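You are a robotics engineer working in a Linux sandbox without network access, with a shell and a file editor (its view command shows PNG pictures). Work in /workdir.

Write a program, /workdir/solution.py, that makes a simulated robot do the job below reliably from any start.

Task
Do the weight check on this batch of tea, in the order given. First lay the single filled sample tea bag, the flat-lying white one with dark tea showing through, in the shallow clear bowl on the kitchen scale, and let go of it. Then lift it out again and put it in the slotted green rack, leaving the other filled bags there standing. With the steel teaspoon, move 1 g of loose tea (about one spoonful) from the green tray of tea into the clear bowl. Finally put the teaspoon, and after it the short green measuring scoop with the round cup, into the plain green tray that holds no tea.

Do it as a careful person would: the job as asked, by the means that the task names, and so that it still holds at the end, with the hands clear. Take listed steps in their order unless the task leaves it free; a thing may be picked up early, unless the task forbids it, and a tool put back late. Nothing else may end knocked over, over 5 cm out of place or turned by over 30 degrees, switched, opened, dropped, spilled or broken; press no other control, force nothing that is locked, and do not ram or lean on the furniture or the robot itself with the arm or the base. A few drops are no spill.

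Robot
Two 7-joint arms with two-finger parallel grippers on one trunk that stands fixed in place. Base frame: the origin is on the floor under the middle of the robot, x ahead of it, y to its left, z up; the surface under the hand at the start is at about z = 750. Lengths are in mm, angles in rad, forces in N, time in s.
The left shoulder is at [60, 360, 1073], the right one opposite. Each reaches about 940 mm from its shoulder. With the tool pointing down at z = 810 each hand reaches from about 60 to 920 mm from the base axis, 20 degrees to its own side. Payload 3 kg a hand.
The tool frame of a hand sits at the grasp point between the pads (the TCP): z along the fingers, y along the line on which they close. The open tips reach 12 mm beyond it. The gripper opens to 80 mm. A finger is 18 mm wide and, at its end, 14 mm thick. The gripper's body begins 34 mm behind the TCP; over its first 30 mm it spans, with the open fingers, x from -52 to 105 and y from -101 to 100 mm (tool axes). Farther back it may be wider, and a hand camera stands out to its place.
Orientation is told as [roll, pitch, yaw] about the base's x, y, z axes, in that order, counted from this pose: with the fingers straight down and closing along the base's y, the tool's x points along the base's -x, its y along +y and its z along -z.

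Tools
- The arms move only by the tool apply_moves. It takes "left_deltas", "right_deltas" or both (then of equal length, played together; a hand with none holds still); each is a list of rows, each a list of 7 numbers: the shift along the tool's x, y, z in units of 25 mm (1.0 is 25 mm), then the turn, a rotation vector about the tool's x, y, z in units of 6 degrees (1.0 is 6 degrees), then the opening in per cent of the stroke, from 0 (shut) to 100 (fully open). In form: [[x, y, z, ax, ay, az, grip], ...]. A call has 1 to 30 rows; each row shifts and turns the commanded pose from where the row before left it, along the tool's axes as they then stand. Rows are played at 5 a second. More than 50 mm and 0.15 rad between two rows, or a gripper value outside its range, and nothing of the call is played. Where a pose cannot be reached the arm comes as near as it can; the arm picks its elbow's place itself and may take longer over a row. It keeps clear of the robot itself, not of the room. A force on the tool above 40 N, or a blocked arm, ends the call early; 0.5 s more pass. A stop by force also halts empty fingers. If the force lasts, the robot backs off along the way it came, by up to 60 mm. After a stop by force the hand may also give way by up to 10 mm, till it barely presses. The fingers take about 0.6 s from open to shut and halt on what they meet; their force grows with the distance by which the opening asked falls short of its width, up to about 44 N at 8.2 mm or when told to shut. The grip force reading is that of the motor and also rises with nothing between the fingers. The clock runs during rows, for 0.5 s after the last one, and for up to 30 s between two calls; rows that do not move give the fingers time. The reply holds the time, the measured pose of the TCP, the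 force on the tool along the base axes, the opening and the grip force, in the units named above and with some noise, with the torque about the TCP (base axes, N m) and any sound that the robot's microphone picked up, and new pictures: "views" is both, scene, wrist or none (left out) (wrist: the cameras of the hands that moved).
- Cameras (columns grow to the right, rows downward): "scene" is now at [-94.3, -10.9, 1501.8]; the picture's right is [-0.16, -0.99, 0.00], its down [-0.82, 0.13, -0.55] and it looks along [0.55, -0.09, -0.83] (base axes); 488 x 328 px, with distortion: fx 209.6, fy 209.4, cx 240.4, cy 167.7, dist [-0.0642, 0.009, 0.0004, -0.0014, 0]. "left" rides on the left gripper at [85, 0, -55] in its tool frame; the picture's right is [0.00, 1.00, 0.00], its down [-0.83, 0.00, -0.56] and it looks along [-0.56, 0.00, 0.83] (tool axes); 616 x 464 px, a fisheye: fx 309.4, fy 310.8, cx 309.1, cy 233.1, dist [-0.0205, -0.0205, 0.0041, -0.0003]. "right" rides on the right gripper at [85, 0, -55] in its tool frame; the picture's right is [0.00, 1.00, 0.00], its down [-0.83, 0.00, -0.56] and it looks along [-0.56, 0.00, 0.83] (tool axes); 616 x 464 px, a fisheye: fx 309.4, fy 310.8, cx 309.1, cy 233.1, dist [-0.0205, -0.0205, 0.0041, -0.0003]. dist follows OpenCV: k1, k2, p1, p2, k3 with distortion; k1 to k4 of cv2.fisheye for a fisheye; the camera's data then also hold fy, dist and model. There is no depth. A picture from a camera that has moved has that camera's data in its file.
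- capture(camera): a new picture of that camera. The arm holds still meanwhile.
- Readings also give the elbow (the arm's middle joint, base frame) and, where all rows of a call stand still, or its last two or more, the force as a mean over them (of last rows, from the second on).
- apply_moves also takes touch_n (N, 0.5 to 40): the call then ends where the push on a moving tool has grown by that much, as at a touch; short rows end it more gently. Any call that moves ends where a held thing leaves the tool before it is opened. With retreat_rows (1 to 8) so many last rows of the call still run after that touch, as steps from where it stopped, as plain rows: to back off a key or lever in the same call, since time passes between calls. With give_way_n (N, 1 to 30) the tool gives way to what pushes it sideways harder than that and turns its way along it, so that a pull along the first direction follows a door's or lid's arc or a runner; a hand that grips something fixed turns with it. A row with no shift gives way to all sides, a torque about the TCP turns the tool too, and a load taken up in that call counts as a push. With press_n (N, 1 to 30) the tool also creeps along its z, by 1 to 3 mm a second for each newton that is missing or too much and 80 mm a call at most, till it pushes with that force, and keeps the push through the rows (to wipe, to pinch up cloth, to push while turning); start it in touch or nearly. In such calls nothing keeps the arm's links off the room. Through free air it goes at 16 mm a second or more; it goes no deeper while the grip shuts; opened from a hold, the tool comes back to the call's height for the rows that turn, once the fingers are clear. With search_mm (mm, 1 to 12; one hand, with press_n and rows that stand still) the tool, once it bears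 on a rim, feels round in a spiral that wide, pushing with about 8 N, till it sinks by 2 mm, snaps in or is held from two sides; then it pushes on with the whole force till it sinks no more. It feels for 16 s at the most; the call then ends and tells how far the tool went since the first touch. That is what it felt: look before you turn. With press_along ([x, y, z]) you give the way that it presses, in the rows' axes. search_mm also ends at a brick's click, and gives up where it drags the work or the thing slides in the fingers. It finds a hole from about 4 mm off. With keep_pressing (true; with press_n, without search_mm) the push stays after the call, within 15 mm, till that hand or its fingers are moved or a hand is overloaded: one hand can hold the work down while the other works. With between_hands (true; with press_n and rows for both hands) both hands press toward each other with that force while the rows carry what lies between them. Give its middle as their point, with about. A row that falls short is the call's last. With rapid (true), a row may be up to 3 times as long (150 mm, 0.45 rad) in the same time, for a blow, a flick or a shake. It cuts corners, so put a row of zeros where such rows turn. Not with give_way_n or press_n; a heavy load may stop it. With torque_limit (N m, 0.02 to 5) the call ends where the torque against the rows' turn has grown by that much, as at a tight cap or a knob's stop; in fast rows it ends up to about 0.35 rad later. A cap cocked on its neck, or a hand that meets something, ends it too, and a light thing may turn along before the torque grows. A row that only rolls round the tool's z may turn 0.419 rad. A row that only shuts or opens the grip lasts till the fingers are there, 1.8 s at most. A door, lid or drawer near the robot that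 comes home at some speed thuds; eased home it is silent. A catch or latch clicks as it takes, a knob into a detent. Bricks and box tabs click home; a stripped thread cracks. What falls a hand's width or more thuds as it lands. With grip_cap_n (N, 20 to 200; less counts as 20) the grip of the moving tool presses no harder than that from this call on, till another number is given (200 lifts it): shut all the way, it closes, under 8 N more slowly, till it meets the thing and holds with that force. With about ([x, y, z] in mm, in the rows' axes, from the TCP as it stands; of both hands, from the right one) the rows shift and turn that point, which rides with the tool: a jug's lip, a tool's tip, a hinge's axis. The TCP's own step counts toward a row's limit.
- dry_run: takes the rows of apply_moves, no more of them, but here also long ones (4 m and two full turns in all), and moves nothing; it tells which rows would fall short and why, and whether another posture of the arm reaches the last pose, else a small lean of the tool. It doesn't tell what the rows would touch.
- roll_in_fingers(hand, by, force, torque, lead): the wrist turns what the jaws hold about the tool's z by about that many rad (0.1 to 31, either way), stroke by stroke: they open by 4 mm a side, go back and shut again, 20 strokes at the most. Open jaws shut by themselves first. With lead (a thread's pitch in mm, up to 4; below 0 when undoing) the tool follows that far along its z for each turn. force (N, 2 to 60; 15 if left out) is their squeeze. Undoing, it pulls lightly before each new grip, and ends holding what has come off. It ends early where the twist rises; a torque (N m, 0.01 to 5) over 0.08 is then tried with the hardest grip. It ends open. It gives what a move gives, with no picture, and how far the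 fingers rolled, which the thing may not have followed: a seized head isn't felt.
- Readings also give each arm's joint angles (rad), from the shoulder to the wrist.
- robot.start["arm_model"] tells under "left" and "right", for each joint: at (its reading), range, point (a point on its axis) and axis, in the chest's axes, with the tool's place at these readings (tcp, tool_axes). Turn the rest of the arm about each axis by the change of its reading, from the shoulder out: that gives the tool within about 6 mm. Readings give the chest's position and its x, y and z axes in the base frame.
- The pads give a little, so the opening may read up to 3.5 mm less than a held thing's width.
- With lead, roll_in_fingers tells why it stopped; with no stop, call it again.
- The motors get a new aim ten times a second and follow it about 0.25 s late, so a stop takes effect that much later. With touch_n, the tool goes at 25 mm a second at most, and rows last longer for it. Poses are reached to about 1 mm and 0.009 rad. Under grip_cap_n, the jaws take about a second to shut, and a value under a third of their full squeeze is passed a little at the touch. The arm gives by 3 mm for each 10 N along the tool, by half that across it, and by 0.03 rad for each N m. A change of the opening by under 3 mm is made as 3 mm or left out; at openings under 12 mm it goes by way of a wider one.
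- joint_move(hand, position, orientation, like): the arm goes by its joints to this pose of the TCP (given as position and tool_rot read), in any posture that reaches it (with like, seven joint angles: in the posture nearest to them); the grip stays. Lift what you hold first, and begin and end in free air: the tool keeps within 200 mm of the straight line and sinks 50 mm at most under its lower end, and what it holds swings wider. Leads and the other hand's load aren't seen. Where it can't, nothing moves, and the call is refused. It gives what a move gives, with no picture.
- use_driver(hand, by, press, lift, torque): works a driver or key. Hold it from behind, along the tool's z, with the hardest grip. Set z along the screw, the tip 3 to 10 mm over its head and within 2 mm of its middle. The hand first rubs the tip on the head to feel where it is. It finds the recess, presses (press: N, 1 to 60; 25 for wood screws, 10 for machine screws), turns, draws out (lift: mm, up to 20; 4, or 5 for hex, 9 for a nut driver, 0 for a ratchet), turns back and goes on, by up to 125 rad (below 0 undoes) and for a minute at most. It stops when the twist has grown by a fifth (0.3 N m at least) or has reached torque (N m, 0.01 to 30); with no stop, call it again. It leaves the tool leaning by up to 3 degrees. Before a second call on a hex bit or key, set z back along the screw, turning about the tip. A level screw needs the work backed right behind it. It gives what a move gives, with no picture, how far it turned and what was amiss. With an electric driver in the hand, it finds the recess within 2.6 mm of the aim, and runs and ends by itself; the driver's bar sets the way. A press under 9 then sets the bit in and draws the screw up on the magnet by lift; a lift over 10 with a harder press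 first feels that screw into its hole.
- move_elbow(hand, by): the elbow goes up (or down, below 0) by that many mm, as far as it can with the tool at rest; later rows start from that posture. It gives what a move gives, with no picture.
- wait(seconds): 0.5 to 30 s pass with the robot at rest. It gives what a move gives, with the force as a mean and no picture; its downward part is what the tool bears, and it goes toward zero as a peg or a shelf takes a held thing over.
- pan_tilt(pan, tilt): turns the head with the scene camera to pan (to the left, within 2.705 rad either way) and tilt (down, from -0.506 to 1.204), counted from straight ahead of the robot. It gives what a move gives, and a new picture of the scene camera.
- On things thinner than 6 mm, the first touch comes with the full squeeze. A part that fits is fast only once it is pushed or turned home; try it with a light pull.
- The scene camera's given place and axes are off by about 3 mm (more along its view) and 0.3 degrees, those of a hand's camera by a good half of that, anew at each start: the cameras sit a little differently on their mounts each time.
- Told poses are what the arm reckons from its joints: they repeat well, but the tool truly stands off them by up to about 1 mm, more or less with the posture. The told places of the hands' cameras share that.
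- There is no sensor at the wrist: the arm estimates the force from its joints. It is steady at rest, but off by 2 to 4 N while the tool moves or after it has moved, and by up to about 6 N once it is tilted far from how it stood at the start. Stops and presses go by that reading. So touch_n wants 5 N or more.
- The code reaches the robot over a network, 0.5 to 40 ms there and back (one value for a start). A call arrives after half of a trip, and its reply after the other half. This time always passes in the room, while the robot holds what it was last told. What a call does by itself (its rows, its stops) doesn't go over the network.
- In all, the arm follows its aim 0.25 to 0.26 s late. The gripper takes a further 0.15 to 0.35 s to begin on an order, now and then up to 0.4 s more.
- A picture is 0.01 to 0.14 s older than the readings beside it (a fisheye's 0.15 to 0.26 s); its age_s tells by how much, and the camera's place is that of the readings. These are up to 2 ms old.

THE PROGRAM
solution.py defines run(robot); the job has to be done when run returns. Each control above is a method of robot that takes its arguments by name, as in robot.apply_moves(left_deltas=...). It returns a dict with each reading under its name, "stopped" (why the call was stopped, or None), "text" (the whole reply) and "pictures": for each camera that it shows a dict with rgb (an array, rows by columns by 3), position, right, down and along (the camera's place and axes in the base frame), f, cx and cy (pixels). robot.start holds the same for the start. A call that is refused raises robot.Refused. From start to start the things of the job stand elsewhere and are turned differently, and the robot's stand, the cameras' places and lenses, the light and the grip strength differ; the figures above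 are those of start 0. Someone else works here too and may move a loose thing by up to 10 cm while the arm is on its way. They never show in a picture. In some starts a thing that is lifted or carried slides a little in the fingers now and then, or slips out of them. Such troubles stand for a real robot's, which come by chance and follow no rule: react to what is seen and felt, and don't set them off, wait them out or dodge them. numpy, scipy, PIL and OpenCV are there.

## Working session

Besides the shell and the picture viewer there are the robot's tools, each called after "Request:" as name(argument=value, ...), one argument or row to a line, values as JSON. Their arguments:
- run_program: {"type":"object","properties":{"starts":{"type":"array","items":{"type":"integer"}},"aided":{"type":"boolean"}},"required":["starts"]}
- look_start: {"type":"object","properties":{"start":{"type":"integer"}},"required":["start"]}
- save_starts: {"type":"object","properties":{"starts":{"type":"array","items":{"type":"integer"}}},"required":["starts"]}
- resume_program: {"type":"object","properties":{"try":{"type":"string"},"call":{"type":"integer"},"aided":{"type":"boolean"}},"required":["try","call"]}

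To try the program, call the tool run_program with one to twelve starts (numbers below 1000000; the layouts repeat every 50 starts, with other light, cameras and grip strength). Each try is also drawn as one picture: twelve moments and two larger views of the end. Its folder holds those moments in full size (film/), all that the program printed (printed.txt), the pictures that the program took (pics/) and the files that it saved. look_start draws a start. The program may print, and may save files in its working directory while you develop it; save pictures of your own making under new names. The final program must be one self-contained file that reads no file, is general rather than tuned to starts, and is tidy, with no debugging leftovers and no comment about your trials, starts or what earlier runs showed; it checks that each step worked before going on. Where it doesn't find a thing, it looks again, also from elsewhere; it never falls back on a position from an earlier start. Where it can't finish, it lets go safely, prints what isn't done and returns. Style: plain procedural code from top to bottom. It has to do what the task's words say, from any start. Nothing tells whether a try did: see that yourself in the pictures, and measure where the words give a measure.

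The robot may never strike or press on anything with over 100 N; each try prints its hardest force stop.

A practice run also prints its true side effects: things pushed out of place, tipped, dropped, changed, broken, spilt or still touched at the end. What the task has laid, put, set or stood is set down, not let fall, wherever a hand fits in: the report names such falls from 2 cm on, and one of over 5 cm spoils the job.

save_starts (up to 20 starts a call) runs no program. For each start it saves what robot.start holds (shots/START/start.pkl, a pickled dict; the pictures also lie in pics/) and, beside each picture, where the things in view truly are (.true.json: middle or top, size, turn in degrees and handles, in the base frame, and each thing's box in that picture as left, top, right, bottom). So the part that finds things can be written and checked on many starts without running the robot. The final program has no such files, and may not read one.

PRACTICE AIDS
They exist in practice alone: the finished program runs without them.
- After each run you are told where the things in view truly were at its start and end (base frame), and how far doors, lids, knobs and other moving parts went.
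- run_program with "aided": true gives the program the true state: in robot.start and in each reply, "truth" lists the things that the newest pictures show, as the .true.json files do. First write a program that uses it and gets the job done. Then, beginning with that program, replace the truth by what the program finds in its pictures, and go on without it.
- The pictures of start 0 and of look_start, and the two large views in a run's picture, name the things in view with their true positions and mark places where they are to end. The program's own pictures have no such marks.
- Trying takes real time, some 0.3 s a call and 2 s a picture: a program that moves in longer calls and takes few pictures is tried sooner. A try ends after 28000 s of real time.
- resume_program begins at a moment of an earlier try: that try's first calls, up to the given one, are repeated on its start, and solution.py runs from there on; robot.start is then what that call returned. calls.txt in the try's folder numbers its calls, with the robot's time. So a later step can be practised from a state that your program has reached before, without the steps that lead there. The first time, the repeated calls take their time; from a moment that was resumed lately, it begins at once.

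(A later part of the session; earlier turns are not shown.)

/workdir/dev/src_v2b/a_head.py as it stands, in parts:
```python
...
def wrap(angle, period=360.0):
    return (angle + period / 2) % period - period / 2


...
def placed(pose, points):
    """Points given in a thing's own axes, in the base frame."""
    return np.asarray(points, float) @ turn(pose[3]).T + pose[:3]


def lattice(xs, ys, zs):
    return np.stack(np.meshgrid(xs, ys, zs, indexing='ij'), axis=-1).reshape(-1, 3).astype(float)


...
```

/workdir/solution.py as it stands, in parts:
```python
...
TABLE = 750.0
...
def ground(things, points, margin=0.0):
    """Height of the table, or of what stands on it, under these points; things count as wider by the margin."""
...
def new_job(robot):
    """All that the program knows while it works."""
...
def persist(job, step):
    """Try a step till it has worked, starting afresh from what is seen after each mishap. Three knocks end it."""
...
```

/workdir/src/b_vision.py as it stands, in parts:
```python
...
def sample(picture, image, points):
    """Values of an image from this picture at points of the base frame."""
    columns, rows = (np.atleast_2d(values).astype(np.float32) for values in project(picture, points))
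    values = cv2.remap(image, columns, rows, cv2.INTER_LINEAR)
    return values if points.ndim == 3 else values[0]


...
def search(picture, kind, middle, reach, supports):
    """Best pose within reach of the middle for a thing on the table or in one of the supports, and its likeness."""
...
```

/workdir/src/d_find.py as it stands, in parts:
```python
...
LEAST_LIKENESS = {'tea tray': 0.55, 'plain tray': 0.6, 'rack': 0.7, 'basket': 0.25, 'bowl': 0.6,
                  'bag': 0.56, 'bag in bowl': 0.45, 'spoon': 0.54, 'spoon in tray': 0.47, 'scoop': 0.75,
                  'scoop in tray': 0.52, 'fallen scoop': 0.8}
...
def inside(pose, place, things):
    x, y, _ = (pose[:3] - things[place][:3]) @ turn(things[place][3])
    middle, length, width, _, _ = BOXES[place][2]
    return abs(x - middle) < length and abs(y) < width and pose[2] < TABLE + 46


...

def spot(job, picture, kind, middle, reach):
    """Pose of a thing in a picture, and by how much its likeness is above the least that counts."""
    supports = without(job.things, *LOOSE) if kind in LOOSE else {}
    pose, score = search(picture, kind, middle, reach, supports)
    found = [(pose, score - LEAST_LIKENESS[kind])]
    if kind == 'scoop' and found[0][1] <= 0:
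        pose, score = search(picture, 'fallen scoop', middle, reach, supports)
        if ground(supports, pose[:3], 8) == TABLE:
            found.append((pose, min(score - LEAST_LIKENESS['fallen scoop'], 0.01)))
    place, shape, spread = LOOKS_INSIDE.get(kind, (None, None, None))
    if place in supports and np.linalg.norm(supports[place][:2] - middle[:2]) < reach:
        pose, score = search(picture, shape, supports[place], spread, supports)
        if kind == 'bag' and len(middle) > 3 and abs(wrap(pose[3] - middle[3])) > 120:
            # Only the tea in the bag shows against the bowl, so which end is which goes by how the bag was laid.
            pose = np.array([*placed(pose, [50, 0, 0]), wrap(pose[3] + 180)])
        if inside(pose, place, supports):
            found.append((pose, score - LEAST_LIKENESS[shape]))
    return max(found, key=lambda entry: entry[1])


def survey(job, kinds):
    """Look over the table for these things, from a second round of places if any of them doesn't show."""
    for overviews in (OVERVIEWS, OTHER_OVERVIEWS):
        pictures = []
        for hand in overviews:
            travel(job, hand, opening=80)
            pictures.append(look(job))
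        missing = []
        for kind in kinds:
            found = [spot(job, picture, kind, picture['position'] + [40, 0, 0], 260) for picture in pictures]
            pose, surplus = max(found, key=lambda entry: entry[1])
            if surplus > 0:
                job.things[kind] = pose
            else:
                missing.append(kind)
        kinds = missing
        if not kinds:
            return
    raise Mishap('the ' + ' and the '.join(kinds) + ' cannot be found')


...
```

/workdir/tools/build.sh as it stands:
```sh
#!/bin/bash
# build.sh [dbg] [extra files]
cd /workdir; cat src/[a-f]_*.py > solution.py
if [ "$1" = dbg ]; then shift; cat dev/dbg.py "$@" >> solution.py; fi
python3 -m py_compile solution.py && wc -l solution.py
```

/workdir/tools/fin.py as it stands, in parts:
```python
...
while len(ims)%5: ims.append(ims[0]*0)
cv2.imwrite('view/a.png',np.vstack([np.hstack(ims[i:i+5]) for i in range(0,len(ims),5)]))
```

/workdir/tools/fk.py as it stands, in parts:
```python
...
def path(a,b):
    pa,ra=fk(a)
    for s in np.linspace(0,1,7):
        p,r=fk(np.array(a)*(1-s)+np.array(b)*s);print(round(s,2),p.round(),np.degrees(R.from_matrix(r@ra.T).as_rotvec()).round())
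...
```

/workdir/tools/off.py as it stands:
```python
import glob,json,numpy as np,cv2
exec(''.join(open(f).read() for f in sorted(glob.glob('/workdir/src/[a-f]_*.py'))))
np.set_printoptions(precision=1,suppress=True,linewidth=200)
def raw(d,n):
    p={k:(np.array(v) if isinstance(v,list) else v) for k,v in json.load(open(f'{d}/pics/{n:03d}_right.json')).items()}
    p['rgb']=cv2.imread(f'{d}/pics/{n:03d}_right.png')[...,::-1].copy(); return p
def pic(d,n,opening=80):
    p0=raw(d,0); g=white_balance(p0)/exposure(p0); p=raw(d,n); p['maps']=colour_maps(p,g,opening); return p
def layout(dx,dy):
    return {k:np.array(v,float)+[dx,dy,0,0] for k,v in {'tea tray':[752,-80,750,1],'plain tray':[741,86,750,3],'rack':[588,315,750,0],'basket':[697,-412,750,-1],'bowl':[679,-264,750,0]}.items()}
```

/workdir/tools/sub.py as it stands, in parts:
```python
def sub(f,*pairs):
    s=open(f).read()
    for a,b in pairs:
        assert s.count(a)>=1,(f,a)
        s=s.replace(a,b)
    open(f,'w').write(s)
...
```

View /workdir/view/w.png

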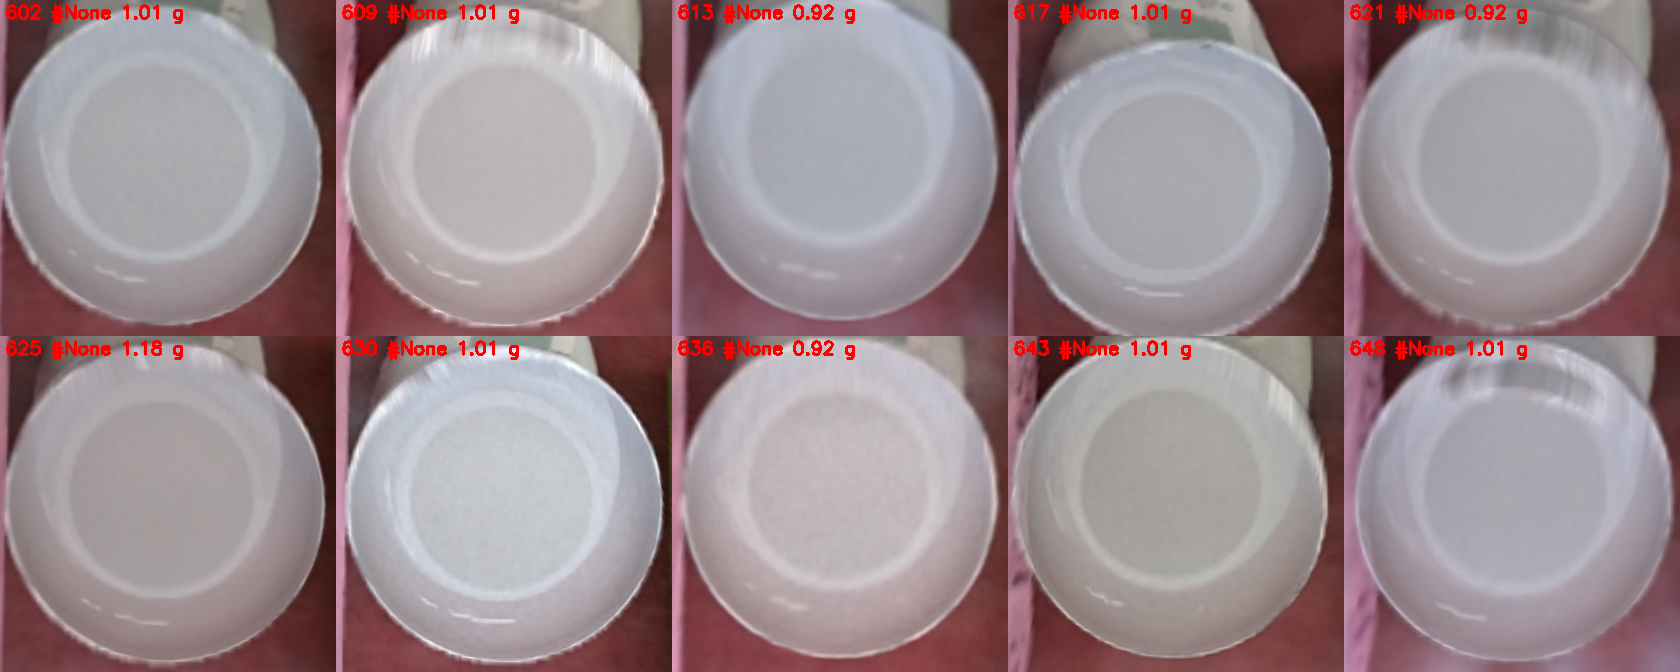

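View /workdir/view/e.png

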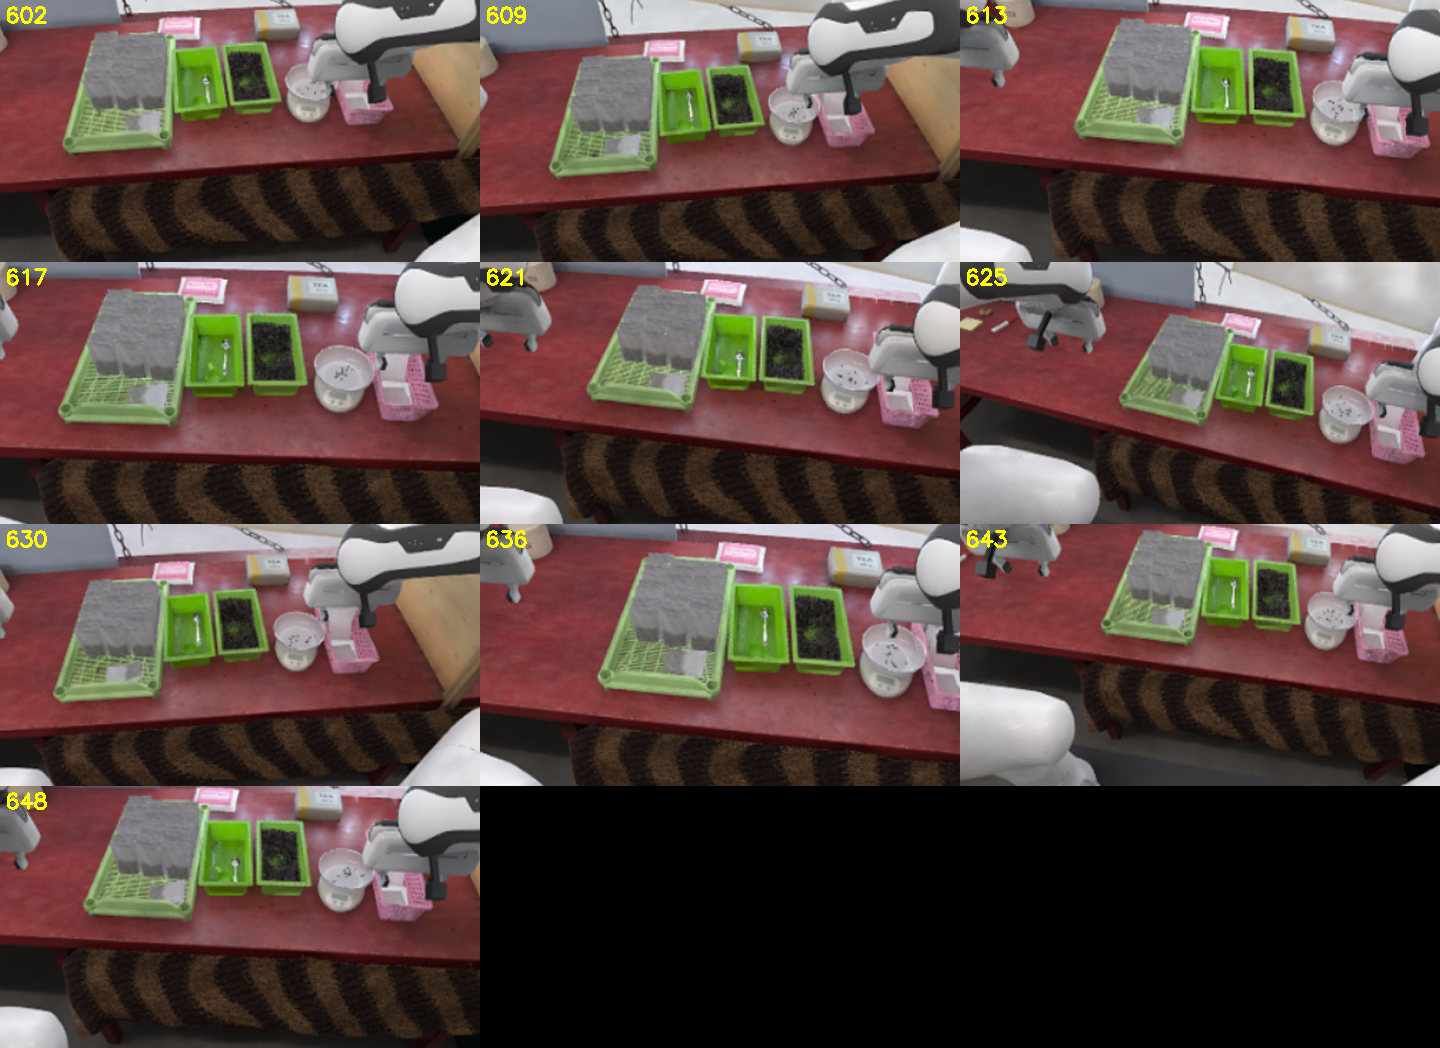

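```bash
cd /workdir; cat > /tmp/a.py <<'E'
exec(open('/workdir/tools/off.py').read())
B={602:(729,-314),609:(680,-315),613:(729,-314),617:(669,-263),621:(729,-264),625:(679,-264),630:(629,-264),636:(629,-364),643:(680,-313),648:(729,-264)}
T=[]
for s,b in B.items():
    d=f'runs/091_start{s}'
    ns=sorted(int(f[-13:-10]) for f in glob.glob(d+'/pics/???_right.png'))
    best=None
    for n in ns[::-1]:
        p=raw(d,n)
        if p['position'][0]>b[0]-30 and np.linalg.norm(p['position'][:2]-b)<175 and p['right'][1]<-0.5:
            best=n;break
    st=np.arange(-84,84,.5); pts=lattice(st,st,[0]).reshape(len(st),len(st),3); r=np.hypot(pts[...,0],pts[...,1]); pts[...,2]=np.interp(r,[45,60,70,79],[37,44,55,70])
    im=sample(p,p['rgb'],pts+[*b,750])[...,::-1].copy()
    g=[l for l in open(d+'/printed.txt') if 'tea in' in l][0].split()[-2]
    print(s,best,ns[-1],p['position'])
    cv2.putText(im,f'{s} #{best} {g} g',(5,18),0,.6,(0,0,255),2); T.append(im)
cv2.imwrite('view/w.png',np.vstack([np.hstack(T[:5]),np.hstack(T[5:])]))
d='runs/091_start617'; ns=sorted(int(f[-13:-10]) for f in glob.glob(d+'/pics/???_right.png'))[11:47]
T=[]
for n in ns:
    im=cv2.resize(cv2.imread(f'{d}/pics/{n:03d}_right.png'),None,fx=.33,fy=.33,interpolation=cv2.INTER_AREA); cv2.putText(im,str(n),(3,14),0,.5,(0,255,255),1); T.append(im)
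cv2.imwrite('view/a.png',np.vstack([np.hstack(T[i:i+9]) for i in range(0,36,9)]))
E
python3 /tmp/a.py
```

```text
602 268 351 [ 709.3 -181.5  963.3]
609 214 271 [ 659.  -180.6  965.7]
613 356 413 [ 713.9 -181.6  964.2]
617 442 499 [ 654.3 -131.2  964. ]
621 286 343 [ 711.4 -131.8  963.9]
625 265 324 [ 660.3 -130.1  964.3]
630 207 265 [ 612.8 -132.4  963. ]
636 302 360 [ 608.5 -231.5  964.7]
643 221 281 [ 662.2 -180.3  964.6]
648 255 312 [ 706.9 -129.2  964.4]
```

View /workdir/view/w.png

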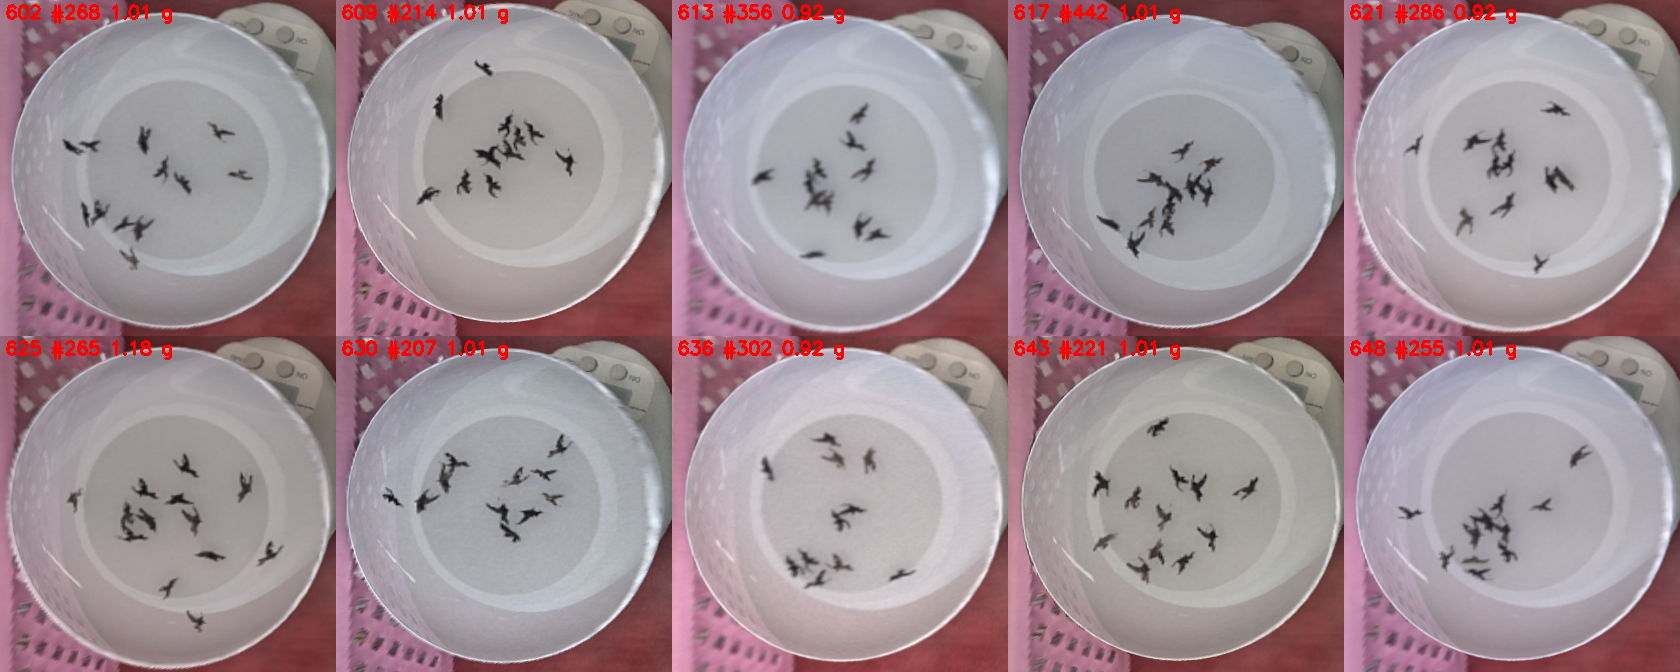

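View /workdir/view/a.png

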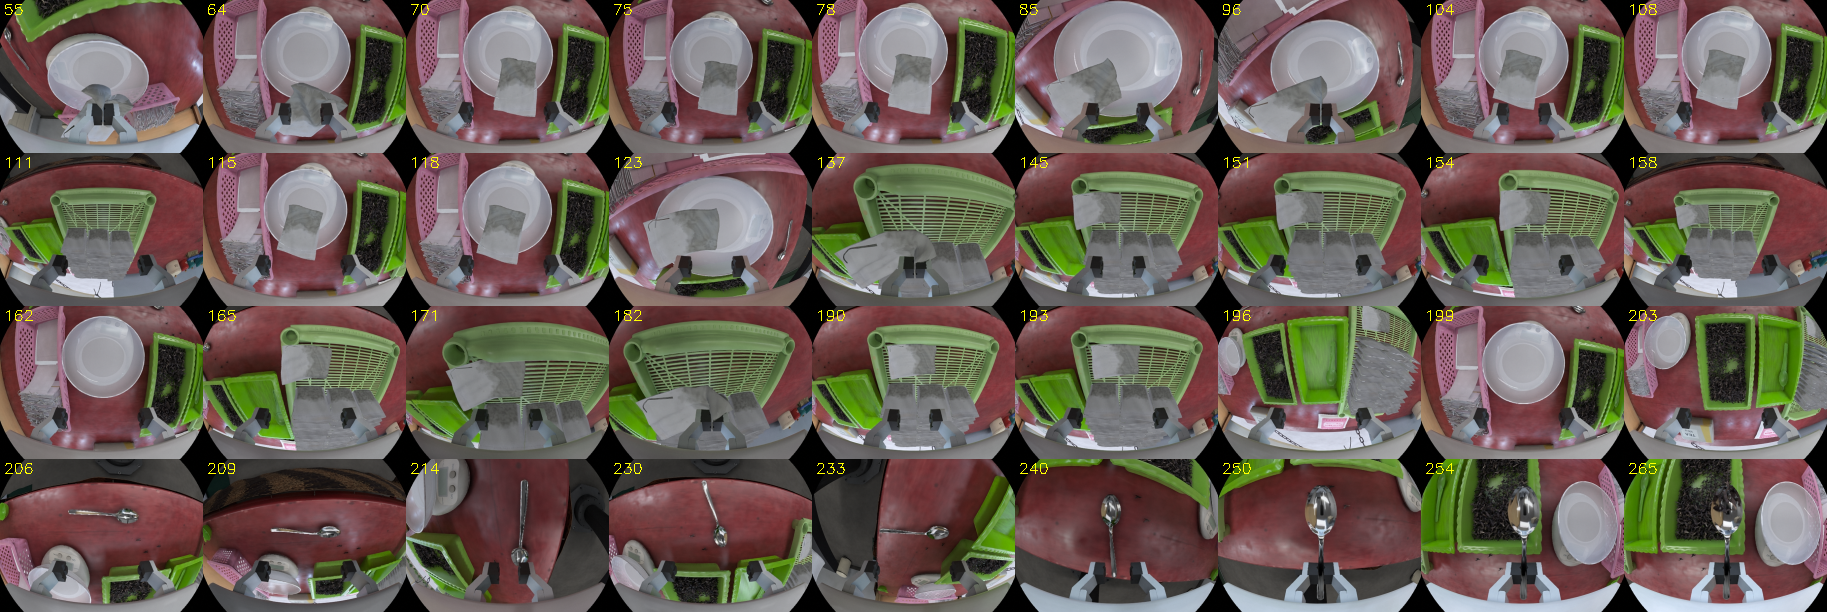

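```bash
cd /workdir; cat > /tmp/a.py <<'E'
exec(open('/workdir/tools/off.py').read())
import sys
def test(d,n,b):
    p=pic(d,n); th=layout(0,0); th={'bowl':np.array([*b,750,0.])}
    if np.linalg.norm(p['position'][:2]-b)>130: return None
    th['bowl']=search(p,'bowl',th['bowl'],20,{})[0]
    pose,score=search(p,'bag in bowl',th['bowl'],18,th)
    if score<0.45: return None
    sw=np.array([*placed(pose,[50,0,0]),wrap(pose[3]+180)]); out=[]
    for q in (pose,sw):
        end=placed(q,lattice([-42,-36],range(-24,25,8),[0])); end[:,2]=822
        out.append((round(float(np.linalg.norm(end[:,:2]-th['bowl'][:2],axis=1).min())),round(float(sample(p,p['maps']['grey'],end).mean()),2)))
    return n,round(score,2),(pose-th['bowl'])[[0,1,3]].round().tolist(),out
for n in (70,75,78,85,104,108,115,118,123): print(test('runs/091_start617',n,(672,-263)))
B={602:(729,-314),609:(680,-315),613:(729,-314),621:(729,-264),625:(679,-264),630:(629,-264),636:(629,-364),643:(680,-313),648:(729,-264),501:(729,-264),506:(679,-314),518:(629,-364),532:(679,-364),546:(729,-364)}
for s,b in B.items():
    d=glob.glob(f'runs/0[89][91]_start{s}')[0]; ns=sorted(int(f[-13:-10]) for f in glob.glob(d+'/pics/???_right.png'))[12:18]
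    R=[r for r in (test(d,n,b) for n in ns) if r]
    print(s,R[0][2] if R else None,[(r[0],*r[3][1]) for r in R])
E
time python3 /tmp/a.py
```

```text
(70, np.float64(0.95), [7.0, 24.0, -7.0], [(32, 1.0), (90, 1.0)])
(75, np.float64(0.96), [8.0, 25.0, -8.0], [(32, 1.0), (90, 1.0)])
(78, np.float64(0.94), [6.0, 19.0, -5.0], [(32, 1.0), (91, 1.0)])
(85, np.float64(0.77), [3.0, 20.0, -6.0], [(35, 1.0), (87, 0.43)])
(104, np.float64(0.92), [-6.0, 2.0, -13.0], [(43, 1.0), (79, 1.0)])
(108, np.float64(0.92), [-5.0, 4.0, -16.0], [(42, 1.0), (80, 1.0)])
(115, np.float64(0.93), [-5.0, 5.0, -17.0], [(42, 1.0), (80, 1.0)])
(118, np.float64(0.92), [-7.0, 2.0, -13.0], [(43, 1.0), (79, 1.0)])
(123, np.float64(0.85), [-10.0, -6.0, -6.0], [(45, 1.0), (77, 0.81)])
602 [2.0, -3.0, 135.0] [(65, 83, -0.95), (68, 82, -0.99), (76, 82, -1.0), (79, 82, -0.93), (84, 83, -1.0)]
609 [-2.0, -0.0, 132.0] [(63, 87, -0.95), (66, 88, -0.98), (74, 88, -1.0), (77, 87, -0.99), (83, 88, -1.0)]
613 [-3.0, -0.0, -205.0] [(65, 89, -0.85), (68, 88, -0.87), (76, 88, -0.76), (79, 89, -0.85), (84, 83, -0.94)]
621 [-2.0, -1.0, -225.0] [(66, 87, -0.9), (69, 86, -0.92), (77, 87, -1.0), (80, 87, -0.95), (85, 85, -1.0)]
625 [-0.0, 0.0, -223.0] [(63, 86, -0.88), (66, 86, -0.89), (74, 86, -1.0), (77, 86, -0.87), (82, 86, -0.86)]
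630 [1.0, -1.0, -142.0] [(63, 86, -1.0), (66, 85, -1.0), (74, 85, -1.0), (77, 85, -1.0), (82, 86, -0.89)]
636 [1.0, -3.0, 53.0] [(64, 84, -1.0), (68, 84, -1.0), (76, 84, -1.0), (79, 84, -1.0), (84, 87, -0.6)]
643 [-1.0, -2.0, -225.0] [(63, 85, -0.96), (66, 85, -0.96), (74, 85, -1.0), (77, 85, -0.95), (82, 82, -0.86)]
648 [-5.0, -3.0, 127.0] [(63, 87, -0.95), (66, 87, -0.96), (74, 87, -1.0), (77, 87, -0.98), (82, 87, -0.86)]
501 [-2.0, -4.0, 109.0] [(64, 83, -1.0), (68, 83, -1.0), (76, 83, -1.0), (79, 83, -1.0), (85, 81, -0.4)]
506 [0.0, -1.0, 92.0] [(64, 85, -1.0), (68, 84, -1.0), (75, 84, -1.0), (79, 84, -1.0), (85, 83, -0.78)]
518 [-3.0, 2.0, 134.0] [(64, 89, -0.76), (67, 89, -0.85), (75, 89, -1.0), (78, 90, -0.8), (84, 90, -1.0)]
532 [-1.0, 0.0, 132.0] [(63, 87, -0.94), (66, 89, -0.96), (74, 90, -1.0), (77, 89, -0.98), (83, 88, -1.0)]
546 None []
real	0m23.107s
user	0m20.930s
sys	0m2.198s
```

```bash
cd /workdir; python3 - <<'E'
import sys; sys.path.insert(0,'tools')
from sub import sub
sub('src/d_find.py',('''def spot(job, picture''','''def hangs_over_rim(picture, bag, bowl):
    """Whether the empty end of a bag at this pose shows beyond the bowl's rim."""
    end = placed(bag, lattice([-46, -42], range(-24, 25, 8), [bowl[2] + 72 - bag[2]]))
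    beyond = np.linalg.norm(end[:, :2] - bowl[:2], axis=1) > 83
    return np.mean(beyond * sample(picture, picture['maps']['grey'], end)) > 0.4


def spot(job, picture'''),
('''        if kind == 'bag' and len(middle) > 3 and abs(wrap(pose[3] - middle[3])) > 120:
            # Only the tea in the bag shows against the bowl, so which end is which goes by how the bag was laid.
            pose = np.array([*placed(pose, [50, 0, 0]), wrap(pose[3] + 180)])
        if inside(pose, place, supports):
            found.append((pose, score - LEAST_LIKENESS[shape]))
''','''        surplus = score - LEAST_LIKENESS[shape]
        if kind == 'bag':
            # Only the tea shows against the bowl. The empty end is on the side where it was laid, unless the bag fell.
            swapped = np.array([*placed(pose, [50, 0, 0]), wrap(pose[3] + 180)])
            if job.fallen and hangs_over_rim(picture, swapped, supports[place]):
                found.append((swapped, surplus))
            if len(middle) > 3 and abs(wrap(pose[3] - middle[3])) > 120:
                pose = swapped
        if inside(pose, place, supports):
            found.append((pose, surplus))
'''))
E
cat > /tmp/a.py <<'E'
exec(open('/workdir/tools/off.py').read())
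th=layout(0,0); th['bowl'][0]=672
for n in (70,75,78,85,104,108,123):
    print(n,spot(SimpleNamespace(things=th,fallen=True),pic('runs/091_start617',n),'bag',np.array([679,-264,785,0.]),130))
# the scale's front must not count as an overhang
for s,b,ns in ((602,(729,-314),(65,68)),(625,(679,-264),(63,66)),(630,(629,-264),(63,66))):
  for n in ns:
    p=pic(f'runs/091_start{s}',n); bowl=search(p,'bowl',np.array([*b,750,0.]),20,{})[0]
    print(s,n,[y for y in range(0,360,10) if hangs_over_rim(p,np.array([*placed([*bowl[:2],785,y],[50,0,0]),y+180]),bowl)])
E
python3 /tmp/a.py; tools/build.sh dbg
```

```text
70 (array([ 738.4, -246.2,  785. ,  173.1]), np.float64(0.5020845437106096))
75 (array([ 737.8, -246.7,  785. ,  171.9]), np.float64(0.512791904619655))
78 (array([ 737.3, -248.8,  785. ,  174.9]), np.float64(0.4920556462598297))
85 (array([ 736.5, -250.8,  785. ,  174.4]), np.float64(0.3218985536216465))
104 (array([ 723.7, -274.2,  785. ,  166.6]), np.float64(0.4727439491488275))
108 (array([ 724.4, -275. ,  785. ,  163.8]), np.float64(0.47021436310437675))
123 (array([ 721.5, -277.4,  785. ,  174.1]), np.float64(0.39624286677758674))
602 65 [260, 270]
602 68 [260, 270]
625 63 [260, 270, 280]
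625 66 [260, 270, 280]
630 63 [260, 270, 280]
630 66 [260, 270, 280]
1415 solution.py
```

Request:
run_program(
  starts=[617],
  aided=true,
)

```text
start 617: the program ran to its end; ended at 499 s after 313 calls; force stops 0; side effects: none; picture: runs/092_start617/film.png
truly, at the start (base frame, mm): sample tea bag middle [540.0, 117.0, 757.0], turned -90.0 degrees; weighing bowl middle [679.0, -264.0, 801.0], turned -90.0 degrees; slotted rack middle [751.0, 315.0, 781.0], turned -90.0 degrees; teaspoon middle [505.0, -158.0, 757.0], turned 85.0 degrees; tea tray middle [752.0, -80.0, 780.0], turned -89.0 degrees; bright green tray middle [741.0, 86.0, 780.0], turned -87.0 degrees; measuring scoop middle [478.0, -450.0, 763.0], turned -51.0 degrees; filled tea bag middle [653.0, 223.0, 825.0], turned -89.0 degrees; filled tea bag middle [673.0, 223.0, 825.0], turned -90.0 degrees; filled tea bag middle [690.0, 223.0, 824.0], turned -89.0 degrees; filled tea bag middle [707.0, 222.0, 826.0], turned -90.0 degrees; empty tea bag middle [716.0, -416.0, 797.0]; filled tea bag middle [660.0, 299.0, 825.0], turned -89.0 degrees; filled tea bag middle [728.0, 223.0, 825.0], turned -91.0 degrees; filled tea bag middle [677.0, 298.0, 826.0], turned -91.0 degrees; bag bundle middle [745.0, -414.0, 798.0], turned -91.0 degrees
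truly, at the end (base frame, mm): sample tea bag middle [595.0, 258.0, 781.0]; weighing bowl middle [679.0, -265.0, 801.0], turned -90.0 degrees; slotted rack middle [751.0, 315.0, 781.0], turned -90.0 degrees; teaspoon middle [751.0, 61.0, 761.0], turned 3.0 degrees; tea tray middle [752.0, -80.0, 780.0], turned -89.0 degrees; bright green tray middle [741.0, 86.0, 780.0], turned -87.0 degrees; measuring scoop middle [678.0, 88.0, 767.0], turned 21.0 degrees; tare button middle [589.0, -251.0, 772.0], slid to -0.0 (shut 0.0, open 2.0); power button middle [595.0, -231.0, 772.0], slid to -0.0 (shut 0.0, open 2.0); kitchen scale middle [656.0, -258.0, 766.0], turned -105.0 degrees; empty tea bag middle [626.0, -402.0, 756.0]; empty tea bag middle [627.0, -407.0, 758.0]; empty tea bag middle [637.0, -416.0, 757.0]; pink basket middle [697.0, -413.0, 786.0], turned -91.0 degrees; empty tea bag middle [716.0, -416.0, 797.0]; bag bundle middle [745.0, -414.0, 798.0], turned -91.0 degrees
truly, parts that move: tare button slides from 0 (shut) to 2 (open) mm: -0 at the start, -0 to -0 on the way, -0 at the end; power button slides from 0 (shut) to 2 (open) mm: -0 at the start, -0 to -0 on the way, -0 at the end
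lay_bag_in_bowl: the bag has not stayed where it was put in the bowl
tea in the bowl: about 1.01 g
done
```

```bash
cd /workdir; python3 - <<'E'
import sys; sys.path.insert(0,'tools')
from sub import sub
sub('src/d_find.py',('''def hangs_over_rim(picture, bag, bowl):
    """Whether the empty end of a bag at this pose shows beyond the bowl's rim."""
    end = placed(bag, lattice([-46, -42], range(-24, 25, 8), [bowl[2] + 72 - bag[2]]))
    beyond = np.linalg.norm(end[:, :2] - bowl[:2], axis=1) > 83
''','''def hangs_over_rim(picture, bag, containers):
    """Whether the empty end of a bag at this pose shows beyond the bowl's rim, away from the basket's white bags."""
    end = placed(bag, lattice([-46, -42], range(-24, 25, 8), [TABLE + 72 - bag[2]]))
    beyond = ground(containers, end, 3) < TABLE + 65
'''),("hangs_over_rim(picture, swapped, supports[place])","hangs_over_rim(picture, swapped, supports)"))
E
cat > /tmp/a.py <<'E'
exec(open('/workdir/tools/off.py').read())
th=layout(0,0); th['bowl'][0]=672
print([round(spot(SimpleNamespace(things=th,fallen=True),pic('runs/091_start617',n),'bag',np.array([679,-264,785,0.]),130)[0][3]) for n in (70,75,78,85,104,108,123)])
for s,l,ns in ((602,(50,-50),(65,68)),(625,(0,0),(63,66)),(630,(-50,0),(63,66))):
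  for n in ns:
    p=pic(f'runs/091_start{s}',n); t=layout(*l); t['bowl']=bowl=search(p,'bowl',t['bowl'],20,{})[0]
    print(s,n,[y for y in range(0,360,10) if hangs_over_rim(p,np.array([*placed([*bowl[:2],785,y],[50,0,0]),y+180]),t)])
d='runs/092_start617'; ns=sorted(int(f[-13:-10]) for f in glob.glob(d+'/pics/???_right.png'))[11:27]
T=[]
for n in ns:
    im=cv2.resize(cv2.imread(f'{d}/pics/{n:03d}_right.png'),None,fx=.36,fy=.36,interpolation=cv2.INTER_AREA); cv2.putText(im,str(n),(3,14),0,.5,(0,255,255),1); T.append(im)
cv2.imwrite('view/a.png',np.vstack([np.hstack(T[i:i+8]) for i in range(0,16,8)]))
E
python3 /tmp/a.py; grep -E "pic bag|pick_up bag|set_down" runs/092_start617/log.txt | sed 's/  */ /g' | cut -c1-170 | head -18; tools/build.sh; awk 'length>120' solution.py; cp solution.py dev/solution_clean_v6.py
```

```text
[173, 172, 175, 174, 167, 164, 174]
602 65 []
602 68 []
625 63 []
625 66 []
630 63 []
630 66 []
 60.0 spot pic bag [ 539.6 116.7 750. -181.6] 130 -> ([ 540.2 117.6 750. -180.2] 0.46) p9 err [ 0.2 0.6 -0.2] tilt 93
 64.6 spot pic bag [ 540.2 117.6 750. -180.2] 120 -> ([ 539.7 117.7 750. -181.6] 0.42) p10 err [-0.3 0.7 -1.6] tilt 93
 75.3 pick_up bag .. -> None hand [510.4 109.4 826.4 29.1 -10.1 0.2] open 2.0 f 20 elbow [ 249. -200. 1286.]
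 87.5 set_down [ 652. -248.9 806. -15. -10. 0. ] -> None hand [ 651.9 -248.3 850.7 -15.1 -9.9 0.4] open 32.0 f 0 elbow [ 263. -306. 1323.]
 89.8 spot pic bag [ 679.4 -264.5 785. 135. ] 130 -> ([ 641.6 -376.2 782. -98.9] -0.22) p12 err [-105.4 -109.2 -8.9] tilt None
 100.6 spot pic bag [ 679.4 -264.5 785. 135. ] 130 -> ([ 677.1 -252.6 785. -133.8] -0.31) p13 err [ 109.1 -238.6 -43.8] tilt None
 123.5 spot pic bag [ 569.2 -14.1 750. -218.6] 130 -> ([ 570.2 -13.8 750. -218.6] 0.40) p19 err [ 2.2 0.2 -128.6] tilt None
 130.6 spot pic bag [ 570.2 -13.8 750. -218.6] 130 -> ([ 570.2 -14.1 750. -218.8] 0.40) p21 err [ 2.2 -0.1 -128.8] tilt None
 142.9 spot pic bag [ 570.2 -14.1 750. -218.8] 120 -> ([ 567.5 -12. 750. -217.5] 0.15) p22 err [ -0.5 2. -127.5] tilt None
 153.7 pick_up bag .. -> None hand [561.3 -6.3 827.2 186.8 9.8 -0.4] open 1.9 f 20 elbow [ 266. -256. 1304.]
 168.8 set_down [ 688.9 -262. 806. 60. 10. 0. ] -> None hand [ 688.6 -263.2 850.6 59.7 9.9 0.3] open 32.0 f 0 elbow [ 298. -286. 1284.]
 171.8 spot pic bag [ 678.9 -265.4 785. 14.6] 130 -> ([ 675.2 -259.2 785. 15.4] 0.35) p24 err [ 0.2 5.8 105.4] tilt None
 174.3 spot pic bag [ 678.9 -265.4 785. 14.6] 130 -> ([ 676.3 -262.4 785. 14.9] 0.36) p25 err [ 1.3 2.6 104.9] tilt None
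 188.0 spot pic bag [ 676.3 -262.4 785. 14.9] 130 -> ([ 675.8 -259.1 785. 16.7] 0.35) p28 err [ 0.8 5.9 106.7] tilt None
 193.4 spot pic bag [ 675.8 -259.1 785. 16.7] 120 -> ([ 672.5 -252.1 785. 16.4] 0.25) p29 err [ -2.5 12.9 106.4] tilt None
 204.5 pick_up bag .. -> None hand [ 683.7 -253. 861.3 -73.2 -10. 0. ] open 1.9 f 21 elbow [ 273. -260. 1299.]
 220.0 set_down [583.4 268.5 798.7 0. -14. 5. ] -> None hand [582.6 267.9 843.1 0. -13.9 4.8] open 32.0 f 0 elbow [ 258. -114. 1156.]
 221.9 spot pic bag [584.7 259.7 776. 90. ] 130 -> ([595.4 258.6 776. 96.5] 0.34) p31 err [ 0.4 0.6 -173.5] tilt None
1339 solution.py
```

View /workdir/view/a.png

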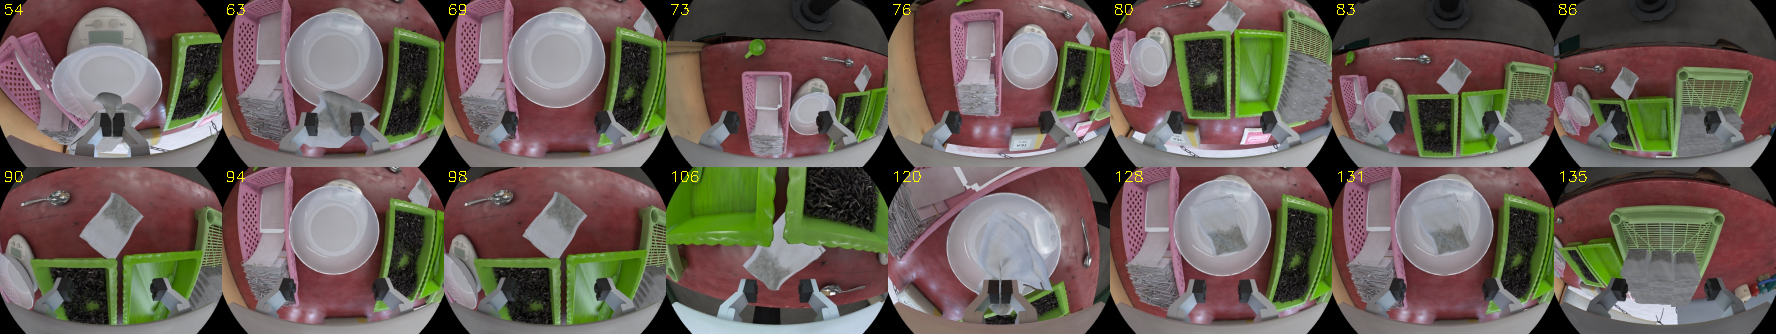

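```bash
cd /workdir; paste <(grep capture runs/091_start617/calls.txt | head -15) <(ls runs/091_start617/pics/*_right.png | tail -n +2 | head -15) | tail -5; cat > dev/tr.py <<'E'

def run(robot):
    job = new_job(robot)
    job.fallen = True
    for step in [take_stock, lay_bag_in_bowl, put_bag_in_rack]:
        if not persist(job, step): break
    persist(job, withdraw)
E
tools/build.sh dbg dev/tr.py
```

```text
46 94.6 s capture	runs/091_start617/pics/055_right.png
53 105.4 s capture	runs/091_start617/pics/064_right.png
58 116.3 s capture	runs/091_start617/pics/070_right.png
62 119.2 s capture	runs/091_start617/pics/075_right.png
65 121.0 s capture	runs/091_start617/pics/078_right.png
1422 solution.py
```

Request:
resume_program(
  try="091_start617",
  call=58,
  aided=true,
)

```text
start 617: the program ran to its end; ended at 362 s after 147 calls; force stops 0; side effects: none; picture: runs/093_start617/film.png
truly, at the start (base frame, mm): sample tea bag middle [540.0, 117.0, 757.0], turned -90.0 degrees; weighing bowl middle [679.0, -264.0, 801.0], turned -90.0 degrees; slotted rack middle [751.0, 315.0, 781.0], turned -90.0 degrees; teaspoon middle [505.0, -158.0, 757.0], turned 85.0 degrees; tea tray middle [752.0, -80.0, 780.0], turned -89.0 degrees; bright green tray middle [741.0, 86.0, 780.0], turned -87.0 degrees; measuring scoop middle [478.0, -450.0, 763.0], turned -51.0 degrees; filled tea bag middle [653.0, 223.0, 825.0], turned -89.0 degrees; filled tea bag middle [673.0, 223.0, 825.0], turned -90.0 degrees; filled tea bag middle [690.0, 223.0, 824.0], turned -89.0 degrees; filled tea bag middle [707.0, 222.0, 826.0], turned -90.0 degrees; empty tea bag middle [716.0, -416.0, 797.0]; filled tea bag middle [660.0, 299.0, 825.0],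 turned -89.0 degrees; filled tea bag middle [728.0, 223.0, 825.0], turned -91.0 degrees; filled tea bag middle [677.0, 298.0, 826.0], turned -91.0 degrees; bag bundle middle [745.0, -414.0, 798.0], turned -91.0 degrees
truly, at the end (base frame, mm): sample tea bag middle [591.0, 256.0, 781.0]; weighing bowl middle [683.0, -265.0, 801.0], turned -91.0 degrees; slotted rack middle [751.0, 315.0, 781.0], turned -90.0 degrees; teaspoon middle [505.0, -158.0, 757.0], turned 85.0 degrees; tea tray middle [752.0, -80.0, 780.0], turned -89.0 degrees; bright green tray middle [741.0, 86.0, 780.0], turned -87.0 degrees; measuring scoop middle [478.0, -450.0, 763.0], turned -51.0 degrees; tare button middle [589.0, -251.0, 772.0], slid to -0.0 (shut 0.0, open 2.0); power button middle [595.0, -231.0, 772.0], slid to -0.0 (shut 0.0, open 2.0); kitchen scale middle [656.0, -258.0, 766.0], turned -105.0 degrees; empty tea bag middle [626.0, -402.0, 756.0]; empty tea bag middle [627.0, -407.0, 758.0]; empty tea bag middle [637.0, -416.0, 757.0]; pink basket middle [697.0, -413.0, 786.0], turned -91.0 degrees; empty tea bag middle [716.0, -416.0, 797.0]; bag bundle middle [745.0, -414.0, 798.0], turned -91.0 degrees
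truly, parts that move: tare button slides from 0 (shut) to 2 (open) mm: -0 at the start, -0 to -0 on the way, -0 at the end; power button slides from 0 (shut) to 2 (open) mm: -0 at the start, -0 to -0 on the way, -0 at the end
put_bag_in_rack: there is no room to take the bag
put_bag_in_rack: the bag has to be laid flat first
```

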